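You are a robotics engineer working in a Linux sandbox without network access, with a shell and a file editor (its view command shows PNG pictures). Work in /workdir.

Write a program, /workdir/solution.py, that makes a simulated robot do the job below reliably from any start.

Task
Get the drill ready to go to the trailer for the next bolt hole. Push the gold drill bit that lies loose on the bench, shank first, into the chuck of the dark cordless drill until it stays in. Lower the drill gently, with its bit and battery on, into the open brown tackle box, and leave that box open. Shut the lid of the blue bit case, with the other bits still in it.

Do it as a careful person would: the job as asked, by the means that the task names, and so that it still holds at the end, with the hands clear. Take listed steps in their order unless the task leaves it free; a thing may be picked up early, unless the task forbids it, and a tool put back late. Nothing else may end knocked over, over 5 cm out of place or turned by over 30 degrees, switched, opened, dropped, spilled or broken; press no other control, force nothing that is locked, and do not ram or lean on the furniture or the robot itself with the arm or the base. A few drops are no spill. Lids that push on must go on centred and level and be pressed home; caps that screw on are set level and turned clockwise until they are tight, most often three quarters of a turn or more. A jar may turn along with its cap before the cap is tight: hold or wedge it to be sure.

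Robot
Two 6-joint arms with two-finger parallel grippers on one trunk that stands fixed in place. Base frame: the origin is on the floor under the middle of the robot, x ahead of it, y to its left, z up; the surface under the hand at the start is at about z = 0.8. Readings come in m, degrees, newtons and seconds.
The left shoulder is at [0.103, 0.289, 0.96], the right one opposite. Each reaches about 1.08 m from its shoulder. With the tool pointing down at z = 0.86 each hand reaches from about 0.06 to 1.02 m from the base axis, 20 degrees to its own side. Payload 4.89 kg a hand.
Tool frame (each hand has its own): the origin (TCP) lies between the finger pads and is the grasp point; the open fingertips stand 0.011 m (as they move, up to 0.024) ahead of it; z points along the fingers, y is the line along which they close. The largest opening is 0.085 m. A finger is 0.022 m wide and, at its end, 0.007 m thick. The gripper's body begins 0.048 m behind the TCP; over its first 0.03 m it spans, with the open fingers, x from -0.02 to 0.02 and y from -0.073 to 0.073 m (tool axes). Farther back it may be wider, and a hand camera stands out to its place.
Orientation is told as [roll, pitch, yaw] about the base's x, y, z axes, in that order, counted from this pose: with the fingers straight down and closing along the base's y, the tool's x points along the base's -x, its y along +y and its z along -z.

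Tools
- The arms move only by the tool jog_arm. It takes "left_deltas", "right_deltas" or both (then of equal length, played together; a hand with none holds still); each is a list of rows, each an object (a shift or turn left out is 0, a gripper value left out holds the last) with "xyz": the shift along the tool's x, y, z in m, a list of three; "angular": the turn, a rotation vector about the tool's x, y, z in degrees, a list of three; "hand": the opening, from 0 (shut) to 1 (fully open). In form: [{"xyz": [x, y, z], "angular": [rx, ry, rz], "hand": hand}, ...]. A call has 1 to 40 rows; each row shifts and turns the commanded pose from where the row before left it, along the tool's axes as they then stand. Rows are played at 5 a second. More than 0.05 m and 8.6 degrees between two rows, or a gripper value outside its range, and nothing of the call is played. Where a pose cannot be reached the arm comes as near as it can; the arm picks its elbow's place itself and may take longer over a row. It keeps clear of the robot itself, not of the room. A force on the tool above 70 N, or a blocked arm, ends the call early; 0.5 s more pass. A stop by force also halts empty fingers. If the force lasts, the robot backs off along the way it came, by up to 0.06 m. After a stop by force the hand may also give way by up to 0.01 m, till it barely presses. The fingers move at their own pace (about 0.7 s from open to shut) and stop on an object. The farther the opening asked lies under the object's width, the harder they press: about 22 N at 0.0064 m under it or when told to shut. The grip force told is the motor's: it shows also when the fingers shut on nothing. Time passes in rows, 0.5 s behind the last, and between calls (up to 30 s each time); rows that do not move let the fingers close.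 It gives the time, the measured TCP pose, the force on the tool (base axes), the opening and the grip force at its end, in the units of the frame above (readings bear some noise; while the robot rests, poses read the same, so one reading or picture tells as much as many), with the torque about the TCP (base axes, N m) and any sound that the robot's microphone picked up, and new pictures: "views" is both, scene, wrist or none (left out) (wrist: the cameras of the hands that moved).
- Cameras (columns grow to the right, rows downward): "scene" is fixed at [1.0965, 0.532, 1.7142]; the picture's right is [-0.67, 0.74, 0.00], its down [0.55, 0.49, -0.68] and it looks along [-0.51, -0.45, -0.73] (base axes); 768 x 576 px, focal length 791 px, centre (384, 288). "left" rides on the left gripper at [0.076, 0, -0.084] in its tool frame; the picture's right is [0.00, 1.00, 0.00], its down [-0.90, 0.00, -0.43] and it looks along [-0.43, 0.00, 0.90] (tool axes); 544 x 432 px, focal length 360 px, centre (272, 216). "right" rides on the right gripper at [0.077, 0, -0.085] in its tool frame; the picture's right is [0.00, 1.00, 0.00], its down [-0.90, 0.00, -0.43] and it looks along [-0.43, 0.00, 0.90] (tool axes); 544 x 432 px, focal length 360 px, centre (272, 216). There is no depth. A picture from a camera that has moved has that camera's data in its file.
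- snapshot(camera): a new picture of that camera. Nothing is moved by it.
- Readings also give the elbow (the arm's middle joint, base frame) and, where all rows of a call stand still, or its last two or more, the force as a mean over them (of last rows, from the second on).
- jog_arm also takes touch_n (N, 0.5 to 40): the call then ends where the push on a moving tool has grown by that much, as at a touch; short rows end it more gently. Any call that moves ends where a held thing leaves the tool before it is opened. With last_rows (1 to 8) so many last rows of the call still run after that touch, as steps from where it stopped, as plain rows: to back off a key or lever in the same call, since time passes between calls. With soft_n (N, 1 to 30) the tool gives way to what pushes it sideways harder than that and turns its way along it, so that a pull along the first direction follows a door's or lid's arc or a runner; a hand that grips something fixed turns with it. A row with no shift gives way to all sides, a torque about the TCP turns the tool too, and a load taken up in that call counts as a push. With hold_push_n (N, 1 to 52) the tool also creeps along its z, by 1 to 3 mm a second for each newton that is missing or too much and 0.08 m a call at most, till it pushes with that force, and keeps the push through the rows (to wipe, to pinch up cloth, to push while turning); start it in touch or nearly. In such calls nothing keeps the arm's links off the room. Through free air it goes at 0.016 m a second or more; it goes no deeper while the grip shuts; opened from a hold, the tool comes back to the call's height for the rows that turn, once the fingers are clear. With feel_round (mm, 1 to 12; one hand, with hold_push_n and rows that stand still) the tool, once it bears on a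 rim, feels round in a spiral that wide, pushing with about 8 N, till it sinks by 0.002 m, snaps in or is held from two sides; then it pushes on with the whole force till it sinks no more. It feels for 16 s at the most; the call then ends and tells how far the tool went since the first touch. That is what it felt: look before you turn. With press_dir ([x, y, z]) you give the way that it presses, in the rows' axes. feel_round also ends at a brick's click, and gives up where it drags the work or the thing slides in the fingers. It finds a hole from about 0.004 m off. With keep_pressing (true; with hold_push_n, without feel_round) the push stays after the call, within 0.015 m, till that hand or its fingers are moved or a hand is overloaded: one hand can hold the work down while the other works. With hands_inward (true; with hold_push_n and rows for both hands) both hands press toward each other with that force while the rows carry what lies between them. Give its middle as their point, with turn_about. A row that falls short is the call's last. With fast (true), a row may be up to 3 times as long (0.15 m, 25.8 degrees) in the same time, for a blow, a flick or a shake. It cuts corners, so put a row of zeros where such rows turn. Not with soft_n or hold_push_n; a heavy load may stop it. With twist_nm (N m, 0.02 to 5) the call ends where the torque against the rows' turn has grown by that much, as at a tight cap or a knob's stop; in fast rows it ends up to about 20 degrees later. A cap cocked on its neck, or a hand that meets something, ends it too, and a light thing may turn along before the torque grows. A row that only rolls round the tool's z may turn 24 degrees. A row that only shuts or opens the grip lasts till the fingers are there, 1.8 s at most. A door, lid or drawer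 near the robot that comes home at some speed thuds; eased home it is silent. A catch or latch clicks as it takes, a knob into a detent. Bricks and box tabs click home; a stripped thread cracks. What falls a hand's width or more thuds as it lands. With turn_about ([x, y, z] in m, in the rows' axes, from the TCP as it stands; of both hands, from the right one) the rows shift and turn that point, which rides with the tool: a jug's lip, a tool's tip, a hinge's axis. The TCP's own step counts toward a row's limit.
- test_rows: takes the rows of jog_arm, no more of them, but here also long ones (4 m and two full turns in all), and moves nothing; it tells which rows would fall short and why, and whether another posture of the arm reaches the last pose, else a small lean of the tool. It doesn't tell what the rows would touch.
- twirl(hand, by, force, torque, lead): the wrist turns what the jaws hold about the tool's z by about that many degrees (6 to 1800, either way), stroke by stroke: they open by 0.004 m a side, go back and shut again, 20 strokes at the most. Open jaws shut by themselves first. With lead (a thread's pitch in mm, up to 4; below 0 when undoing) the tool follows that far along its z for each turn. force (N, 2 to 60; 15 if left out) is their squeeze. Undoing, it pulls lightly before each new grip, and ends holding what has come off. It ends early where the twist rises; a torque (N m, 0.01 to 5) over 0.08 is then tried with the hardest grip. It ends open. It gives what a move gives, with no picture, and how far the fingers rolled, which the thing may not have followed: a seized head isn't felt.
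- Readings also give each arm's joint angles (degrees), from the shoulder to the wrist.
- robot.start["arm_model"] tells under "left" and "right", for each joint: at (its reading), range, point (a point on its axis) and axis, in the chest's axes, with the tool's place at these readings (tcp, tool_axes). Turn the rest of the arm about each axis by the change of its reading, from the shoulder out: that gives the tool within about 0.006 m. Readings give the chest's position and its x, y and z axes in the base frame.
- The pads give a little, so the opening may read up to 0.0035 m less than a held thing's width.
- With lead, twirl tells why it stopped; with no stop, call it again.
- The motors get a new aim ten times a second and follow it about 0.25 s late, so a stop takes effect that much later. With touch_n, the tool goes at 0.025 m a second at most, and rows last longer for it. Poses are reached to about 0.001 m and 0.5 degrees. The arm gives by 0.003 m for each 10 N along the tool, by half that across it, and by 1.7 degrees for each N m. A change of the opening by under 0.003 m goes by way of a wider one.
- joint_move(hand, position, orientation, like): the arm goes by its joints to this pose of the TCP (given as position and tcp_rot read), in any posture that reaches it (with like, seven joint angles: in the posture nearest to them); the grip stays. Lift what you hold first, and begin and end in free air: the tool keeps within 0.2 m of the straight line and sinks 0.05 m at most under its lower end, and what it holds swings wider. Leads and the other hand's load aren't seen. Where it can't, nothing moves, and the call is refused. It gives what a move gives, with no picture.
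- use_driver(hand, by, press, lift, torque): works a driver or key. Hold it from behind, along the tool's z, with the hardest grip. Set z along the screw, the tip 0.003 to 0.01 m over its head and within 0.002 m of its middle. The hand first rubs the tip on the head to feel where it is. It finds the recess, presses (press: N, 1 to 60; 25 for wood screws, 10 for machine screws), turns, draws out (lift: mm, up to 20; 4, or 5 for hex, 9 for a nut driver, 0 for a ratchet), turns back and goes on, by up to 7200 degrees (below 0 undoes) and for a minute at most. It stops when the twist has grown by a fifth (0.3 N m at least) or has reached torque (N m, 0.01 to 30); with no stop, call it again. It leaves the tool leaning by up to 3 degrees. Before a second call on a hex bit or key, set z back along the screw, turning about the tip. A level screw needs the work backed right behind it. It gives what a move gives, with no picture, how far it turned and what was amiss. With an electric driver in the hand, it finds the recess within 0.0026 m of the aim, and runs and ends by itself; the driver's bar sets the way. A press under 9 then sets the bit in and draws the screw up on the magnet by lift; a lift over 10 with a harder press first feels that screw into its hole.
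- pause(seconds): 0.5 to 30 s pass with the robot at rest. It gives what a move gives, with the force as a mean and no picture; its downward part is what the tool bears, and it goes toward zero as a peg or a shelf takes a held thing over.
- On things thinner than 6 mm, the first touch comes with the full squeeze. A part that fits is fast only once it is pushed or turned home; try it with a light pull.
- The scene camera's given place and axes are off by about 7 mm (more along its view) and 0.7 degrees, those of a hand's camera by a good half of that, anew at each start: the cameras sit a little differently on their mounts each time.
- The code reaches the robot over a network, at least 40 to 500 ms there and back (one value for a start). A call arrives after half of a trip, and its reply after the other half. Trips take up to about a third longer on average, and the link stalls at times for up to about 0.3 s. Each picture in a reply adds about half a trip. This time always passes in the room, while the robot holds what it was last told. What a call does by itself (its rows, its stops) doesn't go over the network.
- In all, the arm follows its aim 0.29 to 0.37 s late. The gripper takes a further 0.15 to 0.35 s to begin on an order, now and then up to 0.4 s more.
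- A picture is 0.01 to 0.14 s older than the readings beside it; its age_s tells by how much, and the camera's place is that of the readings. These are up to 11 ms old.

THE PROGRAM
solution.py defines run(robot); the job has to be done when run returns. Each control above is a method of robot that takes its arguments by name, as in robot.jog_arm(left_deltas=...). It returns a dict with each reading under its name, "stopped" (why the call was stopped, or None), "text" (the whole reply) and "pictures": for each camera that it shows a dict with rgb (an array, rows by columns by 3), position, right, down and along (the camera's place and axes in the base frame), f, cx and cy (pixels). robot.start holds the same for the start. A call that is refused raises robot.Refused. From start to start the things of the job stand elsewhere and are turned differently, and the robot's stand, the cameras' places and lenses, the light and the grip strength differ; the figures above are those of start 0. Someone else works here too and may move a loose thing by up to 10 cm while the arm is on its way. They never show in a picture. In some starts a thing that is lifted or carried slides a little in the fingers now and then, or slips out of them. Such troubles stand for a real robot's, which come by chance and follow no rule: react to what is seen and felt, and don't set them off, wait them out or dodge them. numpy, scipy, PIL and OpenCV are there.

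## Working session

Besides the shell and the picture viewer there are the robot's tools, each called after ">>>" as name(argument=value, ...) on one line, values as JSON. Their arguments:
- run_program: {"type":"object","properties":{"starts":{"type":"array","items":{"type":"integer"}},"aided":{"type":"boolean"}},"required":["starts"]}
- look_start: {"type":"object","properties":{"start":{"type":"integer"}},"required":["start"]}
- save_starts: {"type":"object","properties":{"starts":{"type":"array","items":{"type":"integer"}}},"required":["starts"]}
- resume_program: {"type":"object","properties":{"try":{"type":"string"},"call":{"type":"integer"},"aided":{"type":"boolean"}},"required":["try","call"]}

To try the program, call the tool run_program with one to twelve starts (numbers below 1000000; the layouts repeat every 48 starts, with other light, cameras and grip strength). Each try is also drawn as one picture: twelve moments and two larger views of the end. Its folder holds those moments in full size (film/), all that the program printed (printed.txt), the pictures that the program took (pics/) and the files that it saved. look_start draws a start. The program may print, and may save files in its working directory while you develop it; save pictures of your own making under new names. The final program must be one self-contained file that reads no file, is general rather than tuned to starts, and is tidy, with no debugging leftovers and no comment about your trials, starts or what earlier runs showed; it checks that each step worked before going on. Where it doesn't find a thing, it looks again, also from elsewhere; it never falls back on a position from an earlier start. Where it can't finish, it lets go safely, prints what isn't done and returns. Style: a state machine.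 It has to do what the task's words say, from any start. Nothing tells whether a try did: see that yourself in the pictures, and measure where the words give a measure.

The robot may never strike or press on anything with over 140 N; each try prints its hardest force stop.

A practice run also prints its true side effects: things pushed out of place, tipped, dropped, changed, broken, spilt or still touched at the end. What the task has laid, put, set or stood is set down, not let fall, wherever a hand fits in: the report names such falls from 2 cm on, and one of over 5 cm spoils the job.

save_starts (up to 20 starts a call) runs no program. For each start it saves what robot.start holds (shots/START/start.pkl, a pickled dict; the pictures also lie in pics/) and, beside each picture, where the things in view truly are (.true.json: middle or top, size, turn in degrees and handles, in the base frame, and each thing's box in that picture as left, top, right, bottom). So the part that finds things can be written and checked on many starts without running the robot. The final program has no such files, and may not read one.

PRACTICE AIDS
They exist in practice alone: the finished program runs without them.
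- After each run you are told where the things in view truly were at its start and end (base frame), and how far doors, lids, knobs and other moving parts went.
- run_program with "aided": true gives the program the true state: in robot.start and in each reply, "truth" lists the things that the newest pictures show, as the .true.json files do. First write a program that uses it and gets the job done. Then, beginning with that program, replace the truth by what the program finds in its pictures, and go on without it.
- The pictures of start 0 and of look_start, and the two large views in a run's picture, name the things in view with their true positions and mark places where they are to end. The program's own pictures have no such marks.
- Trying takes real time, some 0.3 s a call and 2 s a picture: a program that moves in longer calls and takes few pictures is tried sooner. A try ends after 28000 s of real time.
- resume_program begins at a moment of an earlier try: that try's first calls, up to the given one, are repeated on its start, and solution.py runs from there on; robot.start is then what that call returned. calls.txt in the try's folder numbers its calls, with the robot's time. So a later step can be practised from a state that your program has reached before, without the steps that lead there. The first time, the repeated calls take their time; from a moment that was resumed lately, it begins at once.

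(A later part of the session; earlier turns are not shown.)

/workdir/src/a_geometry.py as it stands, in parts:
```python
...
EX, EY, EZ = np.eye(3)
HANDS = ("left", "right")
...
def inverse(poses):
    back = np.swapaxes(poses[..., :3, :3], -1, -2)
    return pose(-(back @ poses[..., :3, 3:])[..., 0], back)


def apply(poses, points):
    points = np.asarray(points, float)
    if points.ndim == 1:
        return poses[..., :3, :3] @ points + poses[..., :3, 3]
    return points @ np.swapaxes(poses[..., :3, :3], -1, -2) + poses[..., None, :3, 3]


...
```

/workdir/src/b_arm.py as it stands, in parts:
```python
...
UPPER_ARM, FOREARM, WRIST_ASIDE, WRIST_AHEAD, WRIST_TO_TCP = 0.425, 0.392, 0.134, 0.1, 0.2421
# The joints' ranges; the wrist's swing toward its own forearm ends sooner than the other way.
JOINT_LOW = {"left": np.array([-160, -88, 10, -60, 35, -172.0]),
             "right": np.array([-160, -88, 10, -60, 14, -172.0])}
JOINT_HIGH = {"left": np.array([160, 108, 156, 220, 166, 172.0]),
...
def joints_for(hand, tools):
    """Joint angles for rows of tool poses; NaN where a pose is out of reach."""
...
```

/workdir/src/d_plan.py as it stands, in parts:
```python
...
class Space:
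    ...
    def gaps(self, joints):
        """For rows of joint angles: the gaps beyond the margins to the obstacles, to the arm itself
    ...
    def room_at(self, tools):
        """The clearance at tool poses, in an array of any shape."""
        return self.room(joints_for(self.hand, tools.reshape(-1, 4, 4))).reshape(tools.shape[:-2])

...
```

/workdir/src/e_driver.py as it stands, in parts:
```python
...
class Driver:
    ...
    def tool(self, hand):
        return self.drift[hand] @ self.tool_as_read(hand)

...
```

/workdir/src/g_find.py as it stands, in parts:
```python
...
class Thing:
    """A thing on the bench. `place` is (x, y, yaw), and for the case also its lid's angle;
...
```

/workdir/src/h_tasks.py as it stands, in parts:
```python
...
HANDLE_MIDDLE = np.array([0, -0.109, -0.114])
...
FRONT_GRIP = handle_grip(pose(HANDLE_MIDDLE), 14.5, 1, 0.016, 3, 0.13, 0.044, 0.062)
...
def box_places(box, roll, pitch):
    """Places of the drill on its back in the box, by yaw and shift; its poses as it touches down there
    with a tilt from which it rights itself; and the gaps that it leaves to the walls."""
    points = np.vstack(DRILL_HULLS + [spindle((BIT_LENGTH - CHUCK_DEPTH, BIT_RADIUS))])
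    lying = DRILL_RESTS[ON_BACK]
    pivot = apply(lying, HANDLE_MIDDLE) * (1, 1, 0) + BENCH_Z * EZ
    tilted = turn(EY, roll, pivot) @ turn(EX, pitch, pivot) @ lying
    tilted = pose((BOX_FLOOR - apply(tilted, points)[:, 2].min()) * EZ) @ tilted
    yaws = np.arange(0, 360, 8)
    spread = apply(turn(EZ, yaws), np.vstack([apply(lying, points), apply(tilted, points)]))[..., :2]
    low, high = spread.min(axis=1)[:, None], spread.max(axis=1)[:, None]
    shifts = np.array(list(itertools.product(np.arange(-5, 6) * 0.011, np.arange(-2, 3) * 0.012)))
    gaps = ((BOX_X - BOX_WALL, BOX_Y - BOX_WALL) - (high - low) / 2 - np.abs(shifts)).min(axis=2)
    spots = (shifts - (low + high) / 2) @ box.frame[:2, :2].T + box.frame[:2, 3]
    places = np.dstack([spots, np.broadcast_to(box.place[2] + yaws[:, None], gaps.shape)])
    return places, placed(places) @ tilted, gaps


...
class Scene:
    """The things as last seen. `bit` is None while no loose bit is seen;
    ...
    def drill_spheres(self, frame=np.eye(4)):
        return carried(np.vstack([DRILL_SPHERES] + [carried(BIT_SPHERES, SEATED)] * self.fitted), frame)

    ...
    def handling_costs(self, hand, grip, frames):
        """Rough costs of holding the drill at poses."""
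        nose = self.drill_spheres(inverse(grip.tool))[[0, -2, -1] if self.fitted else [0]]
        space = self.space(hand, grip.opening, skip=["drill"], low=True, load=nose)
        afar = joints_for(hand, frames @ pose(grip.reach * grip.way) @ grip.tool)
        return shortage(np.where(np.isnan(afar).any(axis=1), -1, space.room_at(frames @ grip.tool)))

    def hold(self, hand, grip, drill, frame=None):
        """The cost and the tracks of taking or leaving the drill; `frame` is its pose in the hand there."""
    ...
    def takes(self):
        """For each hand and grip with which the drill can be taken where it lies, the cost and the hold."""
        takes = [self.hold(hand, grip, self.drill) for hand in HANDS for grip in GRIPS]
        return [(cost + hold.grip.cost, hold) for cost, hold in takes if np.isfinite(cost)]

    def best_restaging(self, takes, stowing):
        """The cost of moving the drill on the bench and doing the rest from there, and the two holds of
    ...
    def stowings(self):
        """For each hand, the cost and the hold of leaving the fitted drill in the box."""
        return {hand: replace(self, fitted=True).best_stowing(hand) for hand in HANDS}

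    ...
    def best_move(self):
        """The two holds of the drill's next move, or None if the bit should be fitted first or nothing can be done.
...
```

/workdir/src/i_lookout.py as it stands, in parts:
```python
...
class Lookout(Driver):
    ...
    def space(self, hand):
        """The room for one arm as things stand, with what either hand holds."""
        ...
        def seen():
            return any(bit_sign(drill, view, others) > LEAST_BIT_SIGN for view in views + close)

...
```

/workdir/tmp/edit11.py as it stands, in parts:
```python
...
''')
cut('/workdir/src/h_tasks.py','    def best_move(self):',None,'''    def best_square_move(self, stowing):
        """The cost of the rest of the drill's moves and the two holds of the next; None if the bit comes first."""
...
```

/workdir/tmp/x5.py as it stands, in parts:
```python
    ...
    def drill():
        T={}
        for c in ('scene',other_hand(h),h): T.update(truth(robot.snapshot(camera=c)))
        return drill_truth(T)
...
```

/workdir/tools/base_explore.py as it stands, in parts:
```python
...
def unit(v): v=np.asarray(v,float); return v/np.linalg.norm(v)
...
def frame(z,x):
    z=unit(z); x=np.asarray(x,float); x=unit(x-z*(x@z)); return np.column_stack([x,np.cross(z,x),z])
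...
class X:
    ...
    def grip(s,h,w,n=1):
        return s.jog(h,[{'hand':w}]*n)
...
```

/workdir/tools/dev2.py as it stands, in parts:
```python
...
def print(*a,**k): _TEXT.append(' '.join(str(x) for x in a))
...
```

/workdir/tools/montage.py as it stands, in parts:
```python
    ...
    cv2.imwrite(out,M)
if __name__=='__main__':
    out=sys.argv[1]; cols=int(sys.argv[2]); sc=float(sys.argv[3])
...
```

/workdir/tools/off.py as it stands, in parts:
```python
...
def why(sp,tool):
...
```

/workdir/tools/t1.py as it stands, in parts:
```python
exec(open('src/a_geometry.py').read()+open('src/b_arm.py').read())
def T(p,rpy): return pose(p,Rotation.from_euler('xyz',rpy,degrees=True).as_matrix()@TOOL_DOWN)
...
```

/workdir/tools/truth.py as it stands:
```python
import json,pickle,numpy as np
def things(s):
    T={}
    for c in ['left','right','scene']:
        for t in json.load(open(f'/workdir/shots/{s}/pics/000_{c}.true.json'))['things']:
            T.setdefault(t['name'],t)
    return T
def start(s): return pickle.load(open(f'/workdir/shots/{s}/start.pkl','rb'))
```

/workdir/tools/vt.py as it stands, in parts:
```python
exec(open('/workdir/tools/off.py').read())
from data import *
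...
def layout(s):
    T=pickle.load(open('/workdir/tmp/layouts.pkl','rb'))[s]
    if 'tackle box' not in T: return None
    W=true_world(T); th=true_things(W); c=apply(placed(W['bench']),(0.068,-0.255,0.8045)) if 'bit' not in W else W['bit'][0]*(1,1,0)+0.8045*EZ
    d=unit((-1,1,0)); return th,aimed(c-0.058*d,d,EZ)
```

```bash
cd /workdir && cat tools/off.py | cut -c1-220 | head -40; sed -n '/^class Space/,/^def /p' src/d_plan.py | head -90; grep -n "WOOD\|BACKBOARD" src/c_things.py | head; grep -n "MOST_" src/j_job.py | head -3
```

```text
import glob,sys
sys.path.insert(0,'/workdir/tools')
exec(''.join(open(f).read() for f in sorted(glob.glob('/workdir/src/[a-e]_*.py')))+open('/workdir/tools/dev1.py').read())
from truth import things,start
def why(sp,tool):
    j=joints_for(sp.hand,tool[None])
    if not np.all((j>=JOINT_LOW)&(j<=JOINT_HIGH)): return 'joints '+str(np.round(j[0]))
    t,L=forward(sp.hand,j); C=apply(t,sp.spheres[:,:3]); out=[]
    for k,b in enumerate(sp.blocks+sp.touched[1:]):
        for nm,P,R in (('link',L[:,3:],LINK_RADII[3:]+ARM_MARGIN),('hand',C,sp.spheres[:,3])):
            g=sphere_gaps(P[0][:,None],R[:,None],[b]).min(1); out.append((round(float(g.min()),4),nm,int(g.argmin()),k))
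    return sorted(out)[:2]
class Space:
    """One arm among obstacles. `load` is what it holds, as spheres in the tool frame;
    `touched` are obstacles that the fingers and the load, but nothing else, may meet;
    `mishaps` are tool poses where something went wrong, and count as tight places, then as closed ones."""

    def __init__(self, hand, blocks, opening, load=(), touched=(), mishaps=()):
        self.hand, self.blocks, self.touched = hand, list(blocks) + STAND, list(touched)
        self.low, self.high = JOINT_LOW[hand], JOINT_HIGH[hand]
        self.mishaps = joints_for(hand, np.reshape(mishaps, (-1, 4, 4)))
        self.spheres = hand_spheres(opening)
        self.bulky = np.nonzero(self.spheres[:, 2] < -0.03)[0]
        self.outer = np.arange(0, len(self.spheres), 5)
        self.load = np.arange(len(self.spheres), len(self.spheres) + len(load))
        self.spheres = np.vstack([self.spheres, *load])

    def gaps(self, joints):
        """For rows of joint angles: the gaps beyond the margins to the obstacles, to the arm itself
        and to the joints' limits; -1 where out of range."""
        slack = np.column_stack([0.0015 * np.minimum(joints - self.low, self.high - joints),
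                                 0.5 * (wrist_reach(joints) - 0.06)])
        valid = np.all(slack >= 0, axis=1)
        if not valid.any():
            return np.full((len(joints), 1), -1.0)
        tools, links = forward(self.hand, joints[valid])
        spots, radii = apply(tools, self.spheres[:, :3]), self.spheres[:, 3]
        pairs = ((self.outer, slice(0, 24, 2), 0.020), (self.load, slice(0, 32), 0.030),
                 (self.load, slice(32, 35), 0.012))
        own = [(np.linalg.norm(spots[:, part, None] - links[:, None, reach], axis=-1)
                - radii[part, None] - LINK_RADII[reach]).min(axis=(1, 2), initial=1) - margin
               for part, reach, margin in pairs]
        repeats = np.all(np.abs(joints[valid, None] - self.mishaps) * JOINT_SWEEP < 6, axis=2).sum(axis=1)
        gaps = np.column_stack([sphere_gaps(links[:, 3:], LINK_RADII[3:] + ARM_MARGIN, self.blocks + self.touched),
                                sphere_gaps(spots, radii, self.blocks),
                                sphere_gaps(spots[:, self.bulky], radii[self.bulky], self.touched),
                                *own, slack[valid], 0.08 * 0.25 ** repeats - 0.002])
        out = np.full((len(joints), gaps.shape[1]), -1.0)
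        out[valid] = gaps
        return out

    def room(self, joints):
        return np.concatenate([self.gaps(joints[k:k + 400]).min(axis=1) for k in range(0, len(joints), 400)] or [[]])

    def room_at(self, tools):
        """The clearance at tool poses, in an array of any shape."""
        return self.room(joints_for(self.hand, tools.reshape(-1, 4, 4))).reshape(tools.shape[:-2])

    def escape(self, start, way, distance):
        """Tool poses that lead from a pose along a direction, swerving and tilting to keep some
        room, and the least room that they leave; they end early where none is left."""
        aside = np.vstack([np.zeros(3), *[k * aimed(EZ, way, np.array([1, 0.1, 0]))[:3, :2].T for k in (1, -1)]])
        shifts = pose(0.01 * unit(way) + 0.004 * aside)[:, None]
        tilts = np.array([np.eye(4)] + [turn(axis, k) for axis in np.eye(3) for k in (1.8, -1.8)])
        effort = np.add.outer(np.arange(5) > 0, 1.5 * (np.arange(7) > 0)).ravel() * 4e-6
        track, least = [start], float(self.room_at(start))
        while len(track) <= distance / 0.01 and least >= 0:
            options = (shifts @ track[-1] @ tilts).reshape(-1, 4, 4)
            gaps = self.gaps(joints_for(self.hand, options))
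            squeeze = np.maximum(0.018 - gaps, 0) ** 2 + np.maximum(0.004 - gaps, 0) * 0.05
            best = np.argmin(squeeze.sum(axis=1) + effort)
            track.append(options[best])
            least = min(least, gaps[best].min())
        return np.array(track), least

    def path(self, start, goal, rooms=(0.03, 0.01, 0.0), rules=()):
        """Tool poses that lead from one pose to another with the first of some clearances that can be had,
        or None. Each of the `rules` tells for tool poses whether they may be passed."""
        ends = joints_for(self.hand, np.array([start, goal]))
        ends[0] = np.clip(ends[0], self.low, self.high)
        at_ends = self.room(ends)
        if np.isnan(ends).any() or at_ends[1] < 0:
            return None
        for room in rooms:
            def free(a, b):
                joints = self.between(a, b)
                away = np.abs((joints[:, None] - ends) * JOINT_SWEEP).max(axis=2)
                clear = self.room(joints) >= np.minimum(room, (at_ends - 0.002 + 0.0012 * away).min(axis=1))
                return np.all([clear] + [rule(forward(self.hand, joints)[0]) for rule in rules], axis=0)
            corners = self.search(ends, free)
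            if corners is not None:
                joints = np.vstack([self.between(a, b) for a, b in zip(corners[:-1], corners[1:])])
                return forward(self.hand, joints)[0]
        return None

    @staticmethod
    def between(a, b):
        count = int(np.abs((b - a) * JOINT_SWEEP).max() / 1.0) + 1
        return np.linspace(a, b, count + 1)[1:]

    def search(self, ends, free):
        """Grows a tree from either end until they join, then cuts the corners."""
5:MOST_SETBACKS, MOST_STEPS = 14, 120
27:        for _ in range(MOST_STEPS):
34:            if state is None or self.setbacks > MOST_SETBACKS + 4:
```

```bash
cd /workdir && ls -t tmp/*.py | head -30 | tr '\n' ' '; echo; sed -n '/^def things/,/^def /p' tools/truth.py | cut -c1-200 | head -24; grep -n -i "wood\|^STAND" src/c_things.py src/d_plan.py | cut -c1-200; grep -ln "best_move" tmp/*.py tools/*.py
```

```text
tmp/slips.py tmp/final_v4.py tmp/mounts4.py tmp/mounts3.py tmp/mounts2.py tmp/mounts.py tmp/p33.py tmp/final_v3.py tmp/edit14.py tmp/p32.py tmp/edit13.py tmp/p31.py tmp/p30.py tmp/edit12.py tmp/p29.py tmp/p28.py tmp/p27.py tmp/p26.py tmp/edit11.py tmp/p25.py tmp/p24.py tmp/edit10.py tmp/edit9.py tmp/p23.py tmp/p22.py tmp/p21.py tmp/p20.py tmp/p19.py tmp/p18.py tmp/p17.py 
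def things(s):
    T={}
    for c in ['left','right','scene']:
        for t in json.load(open(f'/workdir/shots/{s}/pics/000_{c}.true.json'))['things']:
            T.setdefault(t['name'],t)
    return T
def start(s): return pickle.load(open(f'/workdir/shots/{s}/start.pkl','rb'))
src/d_plan.py:5:STAND = [block((-0.13, -0.56, 0.70), (0.17, 0.56, 0.80)), block((-0.13, -0.04, 0.8), (-0.05, 0.04, 2.0))]
tmp/d5.py
tmp/edit11.py
tmp/final_v1.py
tmp/final_v2.py
tmp/final_v3.py
tmp/final_v4.py
tmp/p11.py
tmp/p15.py
tmp/p19.py
tmp/p26.py
tmp/p27.py
tmp/p32.py
```

```bash
cd /workdir && cat tmp/p27.py | cut -c1-240 | head -32; grep -n '"wood"' src/*.py | cut -c1-200 | head -4; grep -n "BENCH_BLOCKS =\|BENCH_SOLIDS =\|^BENCH" -A2 src/c_things.py | cut -c1-160 | head -16
```

```text
exec(open('/workdir/tools/vt.py').read())
exec(open('/workdir/src/i_lookout.py').read())
import time
part=int(sys.argv[1]); rng=np.random.default_rng(part+int(sys.argv[2]))
class F(Lookout):
    def __init__(s): pass
    def tool(s,h): return s.T[h]
def jitter(d,deg,mm):
    a=rng.uniform(-deg,deg); x,y,yaw=d.place
    p=apply(turn(EZ,a,apply(d.frame,HANDLE_MIDDLE)),(x,y,0))[:2]+rng.uniform(-mm,mm,2)/1000
    return replace(d,place=(*p,yaw+a))
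def play(S):
    out=[]
    for k in range(8):
        m=S.best_move()
        if m:
            take,leave=m; inside=S.in_box(leave.drill.frame)
            tw=take.drill.place[2]-S.drill.place[2]
            out.append(('BOX' if inside else 'r%d'%leave.drill.rest)+take.hand[0]+('~%d'%tw if abs(tw)>1 else '')+('!' if take.grip.cost else ''))
            if inside: return out
            S=replace(S,drill=jitter(leave.drill,13 if leave.drill.rest==UPRIGHT else 4,6))
        elif not S.fitted and S.drill.rest==0 and S.best_bit_grasp()[1] is not None: S=replace(S,bit=None,fitted=True); out.append('bit')
        else:
            pickle.dump({k:(v.kind,v.place,v.rest) if isinstance(v,Thing) else v for k,v in S.__dict__.items()},open('/workdir/tmp/stuck_%d_%d.pkl'%(s,rng.integers(1e6)),'wb'))
            return out+['STUCK']
    return out+['LOOP']
for s in range(part,48,2):
    L=layout(s)
    if L is None: continue
    th,bit=L; c=apply(bit,0.058*EZ); S=Scene(bit=Thing('bit',(c[0],c[1],135.)),**th)
    if S.drill.rest:
        for _ in range(3): print(s,'side',' '.join(play(S)),flush=True)
src/f_views.py:5:SURFACES = ("floor", "bench", "box", "case", "drill", "wood")
src/g_find.py:35:HULLS = {"wood": BOARD_HULLS, "box": BOX_HULLS, "drill": DRILL_HULLS, "bit": [BIT_HULL]}
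src/g_find.py:36:BLOCKS = {"wood": BENCH_BLOCKS, "box": BOX_BLOCKS, "drill": DRILL_BLOCKS + [DRILL_HANDLE], "bit": [BIT_BLOCK]}
src/g_find.py:37:FORMS = {"wood": [Thing("wood", (0, 0, 0))], "box": [Thing("box", (0, 0, 0))],
6:BENCH_Z = 0.8
7-
8-
--
31:BENCH_TOP = slab((0.0, -0.80, BENCH_Z), (1.3, 0.0, BENCH_Z))
32-BOARD_HULLS = [slab((0, 0, BENCH_Z), (1.3, 0.025, BENCH_Z + 0.15))]
33:BENCH_BLOCKS = [block((-0.3, -1.2, 0.6), (2, 0.3, BENCH_Z)),
34-                block((-0.005, -0.005, 0.6), (2, 0.03, BENCH_Z + 0.155)),
35-                block((0.70, -0.40, BENCH_Z), (0.88, -0.26, BENCH_Z + 0.28))]
```

```bash
cd /workdir && cat > tmp/q1.py <<'E'
exec(open('/workdir/tools/vt.py').read())
exec(open('/workdir/src/i_lookout.py').read())
exec('def why'+open('/workdir/tools/off.py').read().split('def why')[1])
np.set_printoptions(precision=3,suppress=True,linewidth=200)
def drill_at(chuck,turned):
    for yaw in (turned,turned+90,turned+180,turned-90):
        d=Thing('drill',(0,0,yaw)); v=apply(d.frame,HANDLE_MIDDLE)[:2]-d.frame[:2,3]
        if unit(np.append(v,0))@np.array([np.sin(np.radians(turned)),-np.cos(np.radians(turned)),0])>0.9: break
    return Thing('drill',(*(np.array(chuck)-apply(d.frame,(0,0,-0.025))[:2]),yaw))
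th,bit=layout(33); c=apply(bit,0.058*EZ); S0=Scene(bit=Thing('bit',(c[0],c[1],135.)),**th)
S=replace(S0,bit=None,fitted=True,drill=drill_at((0.562,0.188),-36))
if __name__=='__main__':
    for k,t in th.items(): print(k,np.array(t.place),t.rest)
    print(S.drill.place)
    st=S.stowings(); print('stow',{h:st[h][0] for h in st})
    for h in HANDS:
        c,H=S.hold(h,FRONT_GRIP,S.drill); print(h,c,len(H.empty),len(H.loaded),joints_for(h,H.empty[:1]))
        sp=S.space(h,FRONT_GRIP.opening,skip=['drill'],low=True); print('  ',why(sp,H.empty[0]),why(sp,H.empty[-1])); print('  ',sp.gaps(joints_for(h,H.empty[[0,-1]])))
    tk=S.takes(); print([(float(c),t.hand,t.grip is FRONT_GRIP) for c,t in tk])
    r=S.best_restaging(tk,st); print('restage',r[0], r[1] and r[1][1].drill.place)
    m=S.best_move(); print('move',m and (m[0].hand,m[0].drill.place,m[1].drill.place))
E
time python tmp/q1.py
```

```text
wood [ 0.278  0.053 45.   ] 0
case [  0.763   0.258 -44.594 112.   ] 0
drill [  0.64   -0.076 116.053] 1
box [  0.761  -0.233 178.   ] 0
(np.float64(0.557240152965562), np.float64(0.181448632597591), -36)
stow {'left': inf, 'right': np.float64(27.465005466354285)}
left 1.3570474529266359 14 7 [[-20.302  19.738 114.186 135.117  85.764  74.257]]Traceback (most recent call last):
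  File "/workdir/tmp/q1.py", line 18, in <module>
    sp=S.space(h,FRONT_GRIP.opening,skip=['drill'],low=True); print('  ',why(sp,H.empty[0]),why(sp,H.empty[-1])); print('  ',sp.gaps(joints_for(h,H.empty[[0,-1]])))
                                                                         ~~~^^^^^^^^^^^^^^^
  File "<string>", line 3, in why
TypeError: '>=' not supported between instances of 'float' and 'dict'

real	0m1.458s
user	0m1.322s
sys	0m0.163s
```

```bash
cd /workdir && sed -i 's/(j>=JOINT_LOW)&(j<=JOINT_HIGH)/(j>=sp.low)\&(j<=sp.high)/' tools/off.py && time python tmp/q1.py | tail -11
```

```text
   [[1.    0.075 0.261 0.255 0.362 0.144 0.195 1.    0.038 0.162 0.164 0.179 1.    0.063 0.147 0.97  0.988 0.21  0.132 0.063 0.127 0.076 0.147 0.233 0.078]
 [1.    0.161 0.283 0.277 0.365 0.23  0.184 1.    0.066 0.15  0.155 0.144 1.    0.187 0.145 0.97  0.988 0.203 0.146 0.076 0.156 0.076 0.14  0.233 0.078]]
right 1.3570474529266359 14 7 [[ 38.851  36.925  86.685 127.857  88.851  15.106]]
   [(0.0376, 'hand', 20, 0), (0.0505, 'link', 23, 6)] [(0.0589, 'link', 23, 6), (0.061, 'link', 23, 8)]
   [[1.    0.075 0.083 0.096 0.287 0.051 0.16  0.054 0.179 0.173 0.292 0.425 0.476 0.415 0.354 0.163 1.    0.038 0.162 0.164 0.179 1.    0.063 0.151 0.97  0.988 0.182 0.107 0.104 0.138 0.084 0.235
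  0.311 0.078]
 [1.    0.161 0.192 0.208 0.322 0.059 0.091 0.061 0.217 0.214 0.315 0.357 0.424 0.353 0.305 0.161 1.    0.066 0.15  0.155 0.144 1.    0.187 0.149 0.97  0.988 0.183 0.126 0.104 0.157 0.084 0.234
  0.29  0.078]]
[(1.3570474529266359, 'left', True), (1.3570474529266359, 'right', True)]
restage 39.857620969427025 (np.float64(0.5759770167427528), np.float64(0.10844654738924348), np.float64(-54.99999999999999))
move ('right', (np.float64(0.557240152965562), np.float64(0.181448632597591), -36), (np.float64(0.8129009904318054), np.float64(-0.16970187096478567), np.float64(322.0)))
real	0m2.306s
user	0m2.357s
sys	0m0.147s
```

```bash
cd /workdir && cat > tmp/q2.py <<'E'
__name__='x'
exec(open('/workdir/tmp/q1.py').read())
rng=np.random.default_rng(0)
for s in [int(a) for a in sys.argv[1:]] or range(48):
    L=layout(s)
    if L is None: print(s,'no layout'); continue
    th,bit=L; S=Scene(fitted=True,**th)
    st=S.stowings(); c0=min(st[h][0] for h in HANDS)
    if c0>9 or len(sys.argv)>1:
        cs=[]
        for _ in range(8):
            T=replace(S,box=replace(S.box,place=tuple(np.array(S.box.place)+rng.normal(0,1,3)*(0.003,0.003,0.7))))
            cs.append(min(v[0] for v in T.stowings().values()))
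        print(s,np.array(S.box.place),[round(float(st[h][0]),1) for h in HANDS],np.round(np.sort(cs),0),flush=True)
E
time python tmp/q2.py; awk 'NR>=44 && NR<=88 {printf "%s:%s%s ", $1,$2,($4=="jog_arm"?"":substr($4,1,1))}' runs/068_start929841/calls.txt
```

```text
0 no layout
4 [   0.909   -0.095 -123.   ] [22.4, inf] [22. 22. 22. 22. 23. 23. 23. 32.]
14 no layout
17 no layout
23 [  0.972  -0.08  -37.   ] [inf, 10.8] [10. 10. 11. 11. 11. 11. 11. 11.]
25 [  0.832  -0.237 -89.   ] [inf, 28.3] [25. 27. 28. 28. 28. 28. 29. 29.]
31 no layout
33 [  0.761  -0.233 178.   ] [inf, 27.5] [24. 24. 25. 29. 31. inf inf inf]
35 [   0.886   -0.132 -106.   ] [22.4, inf] [16. 16. 17. 22. 22. 22. 23. 23.]
44:108.7 45:109.9 46:112.3 47:114.7 48:117.8 49:119.3p 50:122.5 51:126.0 52:129.6 53:130.8p 54:130.9s 55:133.6 56:138.5 57:140.3 58:142.1 59:143.8 60:145.6 61:148.4 62:151.8 63:154.9 64:155.9 65:161.0 66:166.0 67:171.4 68:173.9 69:176.2 70:178.8 71:180.0p 72:180.1s 73:182.7 74:185.1 75:186.3p 76:186.4s 77:189.4 78:192.2 79:193.3p 80:193.5s 81:196.4 82:199.3 83:200.4p 84:200.6s 85:203.1 86:205.5 87:206.6p 88:206.8s 
real	0m41.875s
user	0m40.299s
sys	0m1.768s
```

```bash
cd /workdir && cat > solution.py <<'E'
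def run(robot):
    s=robot.start
    print(s['stopped'],[(k,s[k]) for k in s if k.startswith('left')], s.get('right_joint angles'))
    for c in ('scene','right'): robot.snapshot(camera=c)
E
```

```text
(no output)
```

>>> resume_program(try="068_start929841", call=63)

```text
start 929841: the program ran to its end; ended at 155 s after 2 calls; force stops 0; side effects: none; picture: runs/070_start929841/film.png
truly, at the start (base frame, m): drill chuck middle [0.627, -0.05, 0.828], turned to -2.0 degrees (shut 0.0, open 360.0); black cordless drill middle [0.65, 0.042, 0.832], turned -154.0 degrees; tackle box top [0.761, -0.234, 0.804], turned 178.0 degrees; blue bit case lid middle [0.739, 0.282, 0.888], turned to 112.0 degrees (shut 0.0, open 112.0); tackle box lid middle [0.619, -0.228, 1.136], turned to 98.0 degrees (shut 0.0, open 98.0); large drill bit middle [0.505, -0.081, 0.805], turned -135.0 degrees; drill speed switch middle [0.563, -0.001, 0.826], slid to 0.0 (shut 0.0, open 0.01); drill clutch ring middle [0.611, -0.017, 0.828], turned to 0.0 degrees (shut 0.0, open 120.0); drill direction switch middle [0.627, 0.026, 0.835], slid to 0.005 (shut -0.005, open 0.005); drill trigger middle [0.653, 0.016, 0.831], slid to -0.0 (shut 0.0, open 0.008); brown tackle box middle [0.757, -0.233, 0.895], turned 178.0 degrees
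truly, at the end (base frame, m): drill chuck middle [0.532, 0.037, 1.005], turned to -2.0 degrees (shut 0.0, open 360.0); black cordless drill middle [0.531, 0.11, 0.944], turned 1.0 degrees; tackle box top [0.761, -0.234, 0.804], turned 178.0 degrees; blue bit case lid middle [0.739, 0.282, 0.888], turned to 112.0 degrees (shut 0.0, open 112.0); drill trigger middle [0.532, 0.085, 0.953], slid to -0.0 (shut 0.0, open 0.008); drill direction switch middle [0.536, 0.105, 0.971], slid to 0.005 (shut -0.005, open 0.005); drill clutch ring middle [0.532, 0.074, 1.005], turned to 0.0 degrees (shut 0.0, open 120.0); drill battery middle [0.532, 0.065, 0.825], turned 1.0 degrees; drill speed switch middle [0.531, 0.109, 1.041], slid to 0.0 (shut 0.0, open 0.01); thickest drill bit middle [0.773, 0.168, 0.809], turned -135.0 degrees; thick drill bit middle [0.796, 0.185, 0.808], turned -135.0 degrees; blue bit case middle [0.813, 0.208, 0.811], turned -135.0 degrees; large drill bit middle [0.505, -0.081, 0.805], turned -135.0 degrees; medium drill bit middle [0.821, 0.199, 0.807], turned -135.0 degrees; blue bit case latch middle [0.846, 0.121, 0.818], slid to 0.0 (shut 0.0, open 0.022); thin drill bit middle [0.844, 0.216, 0.806], turned -135.0 degrees
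truly, parts that move: drill chuck turns from 0 (shut) to 360 (open) degrees: -2 at the start, -2 to -2 on the way, -2 at the end; blue bit case lid turns from 0 (shut) to 112 (open) degrees: 112 at the start, 112 to 112 on the way, 112 at the end; tackle box lid turns from 0 (shut) to 98 (open) degrees: 98 at the start, 98 to 98 on the way, 98 at the end; drill speed switch slides from 0 (shut) to 10 (open) mm: 0 at the start, 0 to 0 on the way, 0 at the end; drill clutch ring turns from 0 (shut) to 120 (open) degrees: 0 at the start, 0 to 0 on the way, 0 at the end; drill direction switch slides from -5 (shut) to 5 (open) mm: 5 at the start, 5 to 5 on the way, 5 at the end; drill trigger slides from 0 (shut) to 8 (open) mm: -0 at the start, -0 to -0 on the way, -0 at the end; blue bit case latch slides from 0 (shut) to 22 (open) mm: 0 at the start, 0 to 0 on the way, 0 at the end
stopped in row 12 (left hand): the arm was blocked (upper arm on something outside); the commanded pose is now the measured one [('left_position', [0.6105, 0.1148, 0.916]), ('left_tcp_rot', [-16.9, 78.8, -13.4]), ('left_ft_force', [-0.9, -0.4, 0.2]), ('left_torque', [-0.01, -0.06, 0.0]), ('left_gripper_width', 0.0848), ('left_grip_force', 0.0), ('left_joint angles', [11.0, 80.0, 0.0, 6.3, 7.4, 75.4, -0.5]), ('left_elbow', [0.4687, 0.3329, 1.0334]), ("left joints allow a turn about the tool's z of", [170.0, -170.0])] [-63.6, -30.4, 0.0, 72.1, 36.5, 72.6, -106.5]
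```

```bash
cd /workdir && cp tmp/final_v4.py solution.py && d=$(ls -d runs/* | tail -1) && echo $d && ls $d/pics | tail -6
```

```text
runs/070_start929841
085_scene.json
085_scene.png
086_right.json
086_right.png
```

View /workdir/runs/070_start929841/pics/085_scene.png

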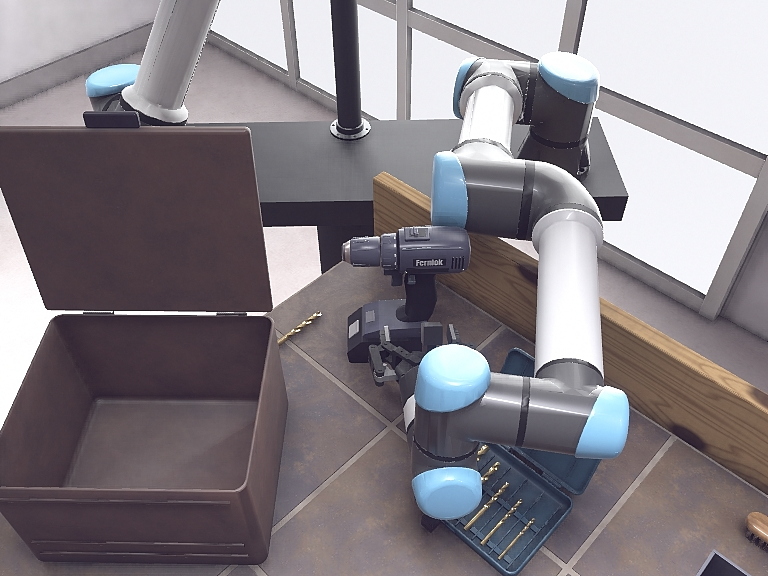

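```bash
cd /workdir && sed -n '/def allow_for_slide/,/# ---- The/p' src/j_job.py | head -80
```

```text
    def allow_for_slide(self, hand, leave):
        """Tells by the torque how far the drill may have slid sideways in the fingers, and shifts the way down
        to where the arm and the drill, slid or not, have the most room."""
        tool = self.tool(hand)
        taken = tool @ inverse(leave.grip.tool)
        felt = tool[:3, 3] + np.cross(self.reading[hand + "_torque"], EZ) / DRILL_WEIGHT
        slid = (felt - apply(taken, DRILL_BALANCE)) * (1, 1, 0)
        if np.linalg.norm(slid) > 0.007:
            either = np.vstack([self.scene.drill_spheres(inverse(tool) @ pose(by) @ taken) for by in (0 * slid, slid)])
            space = self.scene.space(hand, leave.grip.width, skip=["drill"], low=True, load=either)
            shifts = pose(np.outer(np.linspace(0, -1, 7), slid))
            shift = shifts[space.room_at(shifts[:, None] @ leave.loaded).min(axis=1).argmax()]
            self.leave = replace(leave, empty=shift @ leave.empty, loaded=shift @ leave.loaded)

    def set_drill_down(self):
        """Lowers the drill until its weight is off the hand, and only then lets go. It may touch down
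        early, as it may have slid in the fingers."""
        hand, leave, self.fumbled = self.load.hand, self.leave, True
        self.enter(hand, leave.loaded[5:])
        self.way_out[hand] = leave.loaded
        self.follow(hand, [*leave.loaded[4::-1], pose(-0.012 * EZ) @ leave.loaded[0]], step=0.002, touch_n=5)
        if not any(self.inch(hand, -0.0012 * EZ)[2] > -1.5 for _ in range(60)):
            raise Setback("nothing took the drill's weight")
        self.grip(hand, *np.linspace(leave.grip.width + 0.002, leave.grip.opening, 5))
        self.load, self.way_out[hand] = None, leave.empty
        self.note(leave.drill)
        self.back_out(hand)
        return self.survey

    # ---- The case ----
```

```bash
cd /workdir && cat > tmp/q3.py <<'E'
__name__='x'
exec(open('/workdir/tmp/q1.py').read())
rng=np.random.default_rng(1)
def allopts(S,hand,rolls,pitches,grip=FRONT_GRIP):
    out=[]
    for roll,pitch in itertools.product(rolls,pitches):
        places,frames,gaps=box_places(S.box,roll,pitch)
        ok=gaps>0.008; c=np.full(gaps.shape,np.inf); c[ok]=S.handling_costs(hand,grip,frames[ok])
        for y,s in zip(*np.nonzero(np.isfinite(c))): out.append((roll,pitch,y*8,s,gaps[y,s],c[y,s],places[y,s],frames[y,s]))
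    return out
for k in range(5):
    d=rng.normal(0,1,3)*(0.003,0.003,0.7)*(k>0)
    T=replace(S,box=replace(S.box,place=tuple(np.array(S.box.place)+d)))
    print('jit',d*(1000,1000,1),{h:round(float(v[0]),1) for h,v in T.stowings().items()})
    for h in HANDS:
        O=allopts(T,h,(0,7,-7,13,-13,18,-18),(0,4,-4,8,-8)); good=[]; fails={}
        for o in O:
            c,H=T.hold(h,FRONT_GRIP,Thing('drill',tuple(o[6])),o[7])
            if np.isfinite(c): good.append((round(float(c+o[5]+(o[0]/6)**2+(o[1]/3)**2),1),*[int(v) for v in o[:4]],round(o[4]*1000)))
            else: key=(int(o[2]),len(H.empty),len(H.loaded)); fails[key]=fails.get(key,0)+1
        print('  ',h,len(O),len(good),sorted(good)[:3],sorted(fails.items(),key=lambda kv:-kv[1])[:3])
E
time python tmp/q3.py
```

```text
jit [0. 0. 0.] {'left': inf, 'right': 27.5}
   left 0 0 [] []
   right 2 2 [(22.9, 18, 4, 144, 22, 9), (23.2, 18, 4, 144, 27, 9)] []
jit [-3.909  2.716  0.312] {'left': inf, 'right': 28.0}
   left 0 0 [] []
   right 2 2 [(23.5, 18, 4, 144, 22, 9), (23.6, 18, 4, 144, 27, 9)] []
jit [-1.611  1.743  0.255] {'left': inf, 'right': 28.1}
   left 0 0 [] []
   right 2 2 [(23.6, 18, 4, 144, 22, 9), (23.7, 18, 4, 144, 27, 9)] []
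jit [0.882 0.085 0.383] {'left': inf, 'right': 29.5}
   left 0 0 [] []
   right 2 2 [(25.0, 18, 4, 144, 22, 9), (25.0, 18, 4, 144, 27, 9)] []
jit [-2.209 -0.489 -0.337] {'left': inf, 'right': 25.8}
   left 0 0 [] []
   right 2 2 [(21.3, 18, 4, 144, 22, 9), (21.7, 18, 4, 144, 27, 9)] []
real	0m6.156s
user	0m6.004s
sys	0m0.227s
```

```bash
cd /workdir && grep -n "BOX_BLOCKS\|BOX_X, BOX_Y\|BOX_LID\b" -A1 src/c_things.py | cut -c1-200 | head -24; cat > tmp/q4.py <<'E'
__name__='x'
exec(open('/workdir/tmp/q1.py').read())
def near(S,hand,grip,rolls,pitches,n=5):
    nose=S.drill_spheres(inverse(grip.tool))[[0,-2,-1]]
    sp=S.space(hand,grip.opening,skip=['drill'],low=True,load=nose); out=[]
    for roll,pitch in itertools.product(rolls,pitches):
        places,frames,gaps=box_places(S.box,roll,pitch); ok=gaps>0.008
        r=np.full(gaps.shape,-1.); r[ok]=sp.room_at(frames[ok]@grip.tool)
        for half in (slice(0,11),slice(11,23),slice(23,34),slice(34,45)):
            y,s=np.unravel_index(r[half].argmax(),r[half].shape); y+=half.start
            out.append((r[y,s],half.start,roll,pitch,y*8,s,gaps[y,s],frames[y,s]))
    out.sort(key=lambda o:-o[0]); seen={}
    for o in out:
        seen[o[1]]=seen.get(o[1],0)+1
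        if seen[o[1]]<=n and o[0]>-0.03: print(hand,'room %.0f roll %d pitch %d yaw %d shift %d gap %.0f'%(o[0]*1000,*o[2:6],o[6]*1000),why(sp,o[7]@grip.tool),np.round(joints_for(hand,(o[7]@grip.tool)[None])[0]))
for h in HANDS: near(S,h,FRONT_GRIP,(0,7,-7,13,-13,18,-18),(0,4,-4,8,-8),3)
print('wider')
for h in HANDS: near(S,h,FRONT_GRIP,(0,7,-7,13,-13,18,-18,22,-22),(0,4,-4,8,-8,12,-12,16,-16),2)
E
time python tmp/q4.py
```

```text
39:BOX_X, BOX_Y, BOX_WALL, BOX_FLOOR, BOX_RIM = 0.130, 0.150, 0.004, BENCH_Z + 0.004, BENCH_Z + 0.19
40:BOX_LID = pose((0.127, 0, BOX_RIM + 0.015)) @ turn(EY, 98)
41-BOX_HULLS = [slab((-0.129, -0.149, BENCH_Z), (0.129, 0.149, BOX_RIM), 0.018),
42:             slab((-0.260, -0.147, -0.012), (0.0, 0.147, -0.002), 0.008, BOX_LID)]
43:BOX_BLOCKS = [block((-BOX_X, -BOX_Y, BENCH_Z), (BOX_WALL - BOX_X, BOX_Y, BOX_RIM)),
44-              block((BOX_X - BOX_WALL, -BOX_Y, BENCH_Z), (BOX_X + 0.005, BOX_Y, BOX_RIM + 0.015)),
--
46:              block((-BOX_X, BOX_Y - BOX_WALL, BENCH_Z), (BOX_X, BOX_Y, BOX_RIM)),
47:              block((-0.266, -BOX_Y, -0.016), (0.004, BOX_Y, 0.004), BOX_LID),
48:              block((-0.282, -0.04, -0.016), (-0.25, 0.04, 0.004), BOX_LID),
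49:              block((-0.145, -0.072, 0.0), (-0.112, 0.072, 0.048), BOX_LID)]
50-
right room 2 roll 18 pitch 4 yaw 144 shift 22 gap 9 [(0.0023, 'link', 18, 6), (0.0176, 'hand', 39, 2)] [ -2.  44.  69. 103.  73.  54.]
right room -5 roll 18 pitch -4 yaw 136 shift 28 gap 9 [(-0.005, 'link', 18, 6), (0.0142, 'hand', 39, 2)] [-1. 45. 67. 99. 77. 46.]
right room -5 roll 18 pitch 0 yaw 136 shift 27 gap 10 [(-0.0051, 'link', 19, 6), (0.0197, 'hand', 39, 2)] [ -1.  43.  71. 104.  74.  46.]
right room -6 roll -18 pitch -8 yaw 328 shift 27 gap 15 [(-0.0056, 'link', 19, 6), (0.0241, 'hand', 39, 5)] [  -1.   43.   70.   99.   77. -122.]
right room -9 roll -13 pitch -8 yaw 320 shift 28 gap 12 [(-0.0094, 'link', 29, 6), (0.0067, 'link', 29, 8)] [  -1.   40.   76.  108.   79. -130.]
right room -12 roll -13 pitch -4 yaw 320 shift 28 gap 11 [(-0.0124, 'link', 19, 6), (0.0184, 'link', 29, 8)] [  -0.   42.   73.  104.   82. -131.]
right room -21 roll 0 pitch 8 yaw 216 shift 27 gap 15 [(-0.0206, 'link', 19, 6), (0.0057, 'link', 29, 8)] [  1.  41.  75. 109.  80. 124.]
right room -25 roll 7 pitch 8 yaw 208 shift 22 gap 10 [(-0.0252, 'link', 18, 6), (0.0325, 'hand', 10, 5)] [  1.  44.  67.  99.  82. 115.]
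right room -25 roll -7 pitch 8 yaw 216 shift 22 gap 12 [(-0.0252, 'link', 29, 6), (-0.0065, 'link', 29, 8)] [ -1.  39.  79. 117.  76. 126.]
wider
left room -4 roll -22 pitch 12 yaw 40 shift 27 gap 8 [(-0.0035, 'link', 29, 6), (0.0196, 'hand', 10, 4)] [-28.  75.  13.  95. 116. -19.]
left room -16 roll -18 pitch 12 yaw 40 shift 27 gap 10 [(-0.0162, 'link', 29, 6), (0.0231, 'hand', 10, 4)] [-29.  73.  17.  99. 113. -19.]
left room -17 roll 13 pitch 16 yaw 320 shift 27 gap 10 [(-0.0168, 'link', 29, 6), (0.024, 'hand', 10, 4)] [ -29.   73.   17.   98.  113. -104.]
left room -25 roll 13 pitch -16 yaw 224 shift 27 gap 11 [(-0.0246, 'link', 29, 6), (0.0245, 'hand', 39, 4)] [-30.  72.  16.  95. 106. 165.]
left room -25 roll -13 pitch -16 yaw 152 shift 17 gap 8 [(-0.0252, 'link', 29, 6), (0.0151, 'hand', 39, 4)] [-31.  75.  12. 100. 101.  91.]
left room -27 roll 13 pitch 12 yaw 320 shift 27 gap 12 [(-0.0271, 'link', 29, 6), (0.0275, 'hand', 10, 4)] [ -30.   72.   19.  100.  109. -102.]
right room 10 roll 22 pitch 4 yaw 136 shift 27 gap 9 [(0.0099, 'link', 29, 6), (0.0199, 'hand', 39, 2)] [ -3.  42.  72. 104.  69.  47.]
right room 3 roll 22 pitch 0 yaw 136 shift 27 gap 8 [(0.0033, 'link', 18, 6), (0.014, 'hand', 39, 2)] [ -2.  45.  68. 100.  72.  47.]
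right room 1 roll -22 pitch -12 yaw 336 shift 22 gap 9 [(0.0045, 'link', 18, 6), (0.014, 'hand', 39, 5)] [  -2.   45.   64.   92.   74. -113.]
right room 1 roll -18 pitch -16 yaw 336 shift 27 gap 8 [(0.0061, 'link', 29, 6), (0.0104, 'hand', 39, 5)] [  -3.   40.   73.  101.   72. -113.]
right room -7 roll 0 pitch 16 yaw 216 shift 27 gap 10 [(-0.0003, 'link', 19, 6), (0.0276, 'link', 29, 8)] [ -1.  42.  71. 101.  73. 127.]
right room -8 roll 0 pitch -16 yaw 40 shift 28 gap 13 [(-0.0083, 'link', 19, 6), (0.021, 'link', 29, 8)] [ -1.  41.  72. 105.  81. -51.]
right room -10 roll 7 pitch -16 yaw 24 shift 12 gap 10 [(-0.01, 'link', 29, 6), (0.0067, 'link', 29, 8)] [ -1.  40.  76. 118.  77. -66.]
right room -10 roll 0 pitch 12 yaw 216 shift 27 gap 12 [(-0.0104, 'link', 19, 6), (0.0163, 'link', 29, 8)] [ -0.  41.  73. 105.  77. 125.]
real	0m1.308s
user	0m1.432s
sys	0m0.070s
```

```bash
cd /workdir && grep -n "ARM_MARGIN\|Space(" src/*.py | cut -c1-170; python - <<'E'
def sub(f,a,b,n=1):
    s=open(f).read(); assert s.count(a)==n,(f,a,s.count(a)); open(f,'w').write(s.replace(a,b))
sub('src/b_arm.py','[-160, -88, 10, -60,','[-160, -88, 20, -60,',2)
sub('src/b_arm.py',"""# The joints' ranges; the wrist's swing toward its own forearm ends sooner than the other way.
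""","""# The joints' ranges; the wrist's swing toward its own forearm ends sooner than the other way.
# The elbow stays well bent: in an arm that is nearly straight, it sinks far for a small step of the tool.
""")
sub('src/h_tasks.py','    yaws = np.arange(0, 360, 8)\n','    yaws = np.arange(0, 360, 3)\n')
sub('src/j_job.py','''            shift = shifts[space.room_at(shifts[:, None] @ leave.loaded).min(axis=1).argmax()]
''','''            released = self.scene.space(hand, leave.grip.opening, skip=["drill"], low=True)
            room = np.minimum(space.room_at(shifts[:, None] @ leave.loaded).min(axis=1),
                              released.room_at(shifts[:, None] @ leave.empty).min(axis=1))
            shift = shifts[room.argmax()]
''')
E
time python tmp/q2.py
```

```text
src/b_arm.py:17:ARM_MARGIN, HAND_MARGIN = 0.008, 0.003
src/d_plan.py:67:        gaps = np.column_stack([sphere_gaps(links[:, 3:], LINK_RADII[3:] + ARM_MARGIN, self.blocks + self.touched),
src/h_tasks.py:161:        return Space(hand, blocks + [top] * (not low), opening, load, [top] * low + list(touched),
src/i_lookout.py:51:            return Space(hand, UNEXPLORED + grown(arm_blocks(partner, self.tool(partner)), ARMS_APART),
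0 no layout
4 [   0.909   -0.095 -123.   ] [inf, inf] [31. inf inf inf inf inf inf inf]
14 no layout
17 no layout
23 [  0.972  -0.08  -37.   ] [inf, 15.6] [14. 14. 14. 15. 15. 15. 15. 15.]
25 [  0.832  -0.237 -89.   ] [inf, 19.2] [19. 19. 19. 19. 19. 19. 19. 19.]
31 no layout
33 [  0.761  -0.233 178.   ] [inf, 25.4] [22. 22. 24. 27. 29. 29. inf inf]
35 [   0.886   -0.132 -106.   ] [35.7, inf] [24. 28. 32. inf inf inf inf inf]
42 [   0.778   -0.202 -140.   ] [9.7, inf] [ 8.  9. 10. 10. 10. 10. 10. 10.]
real	1m12.480s
user	1m10.951s
sys	0m1.636s
```

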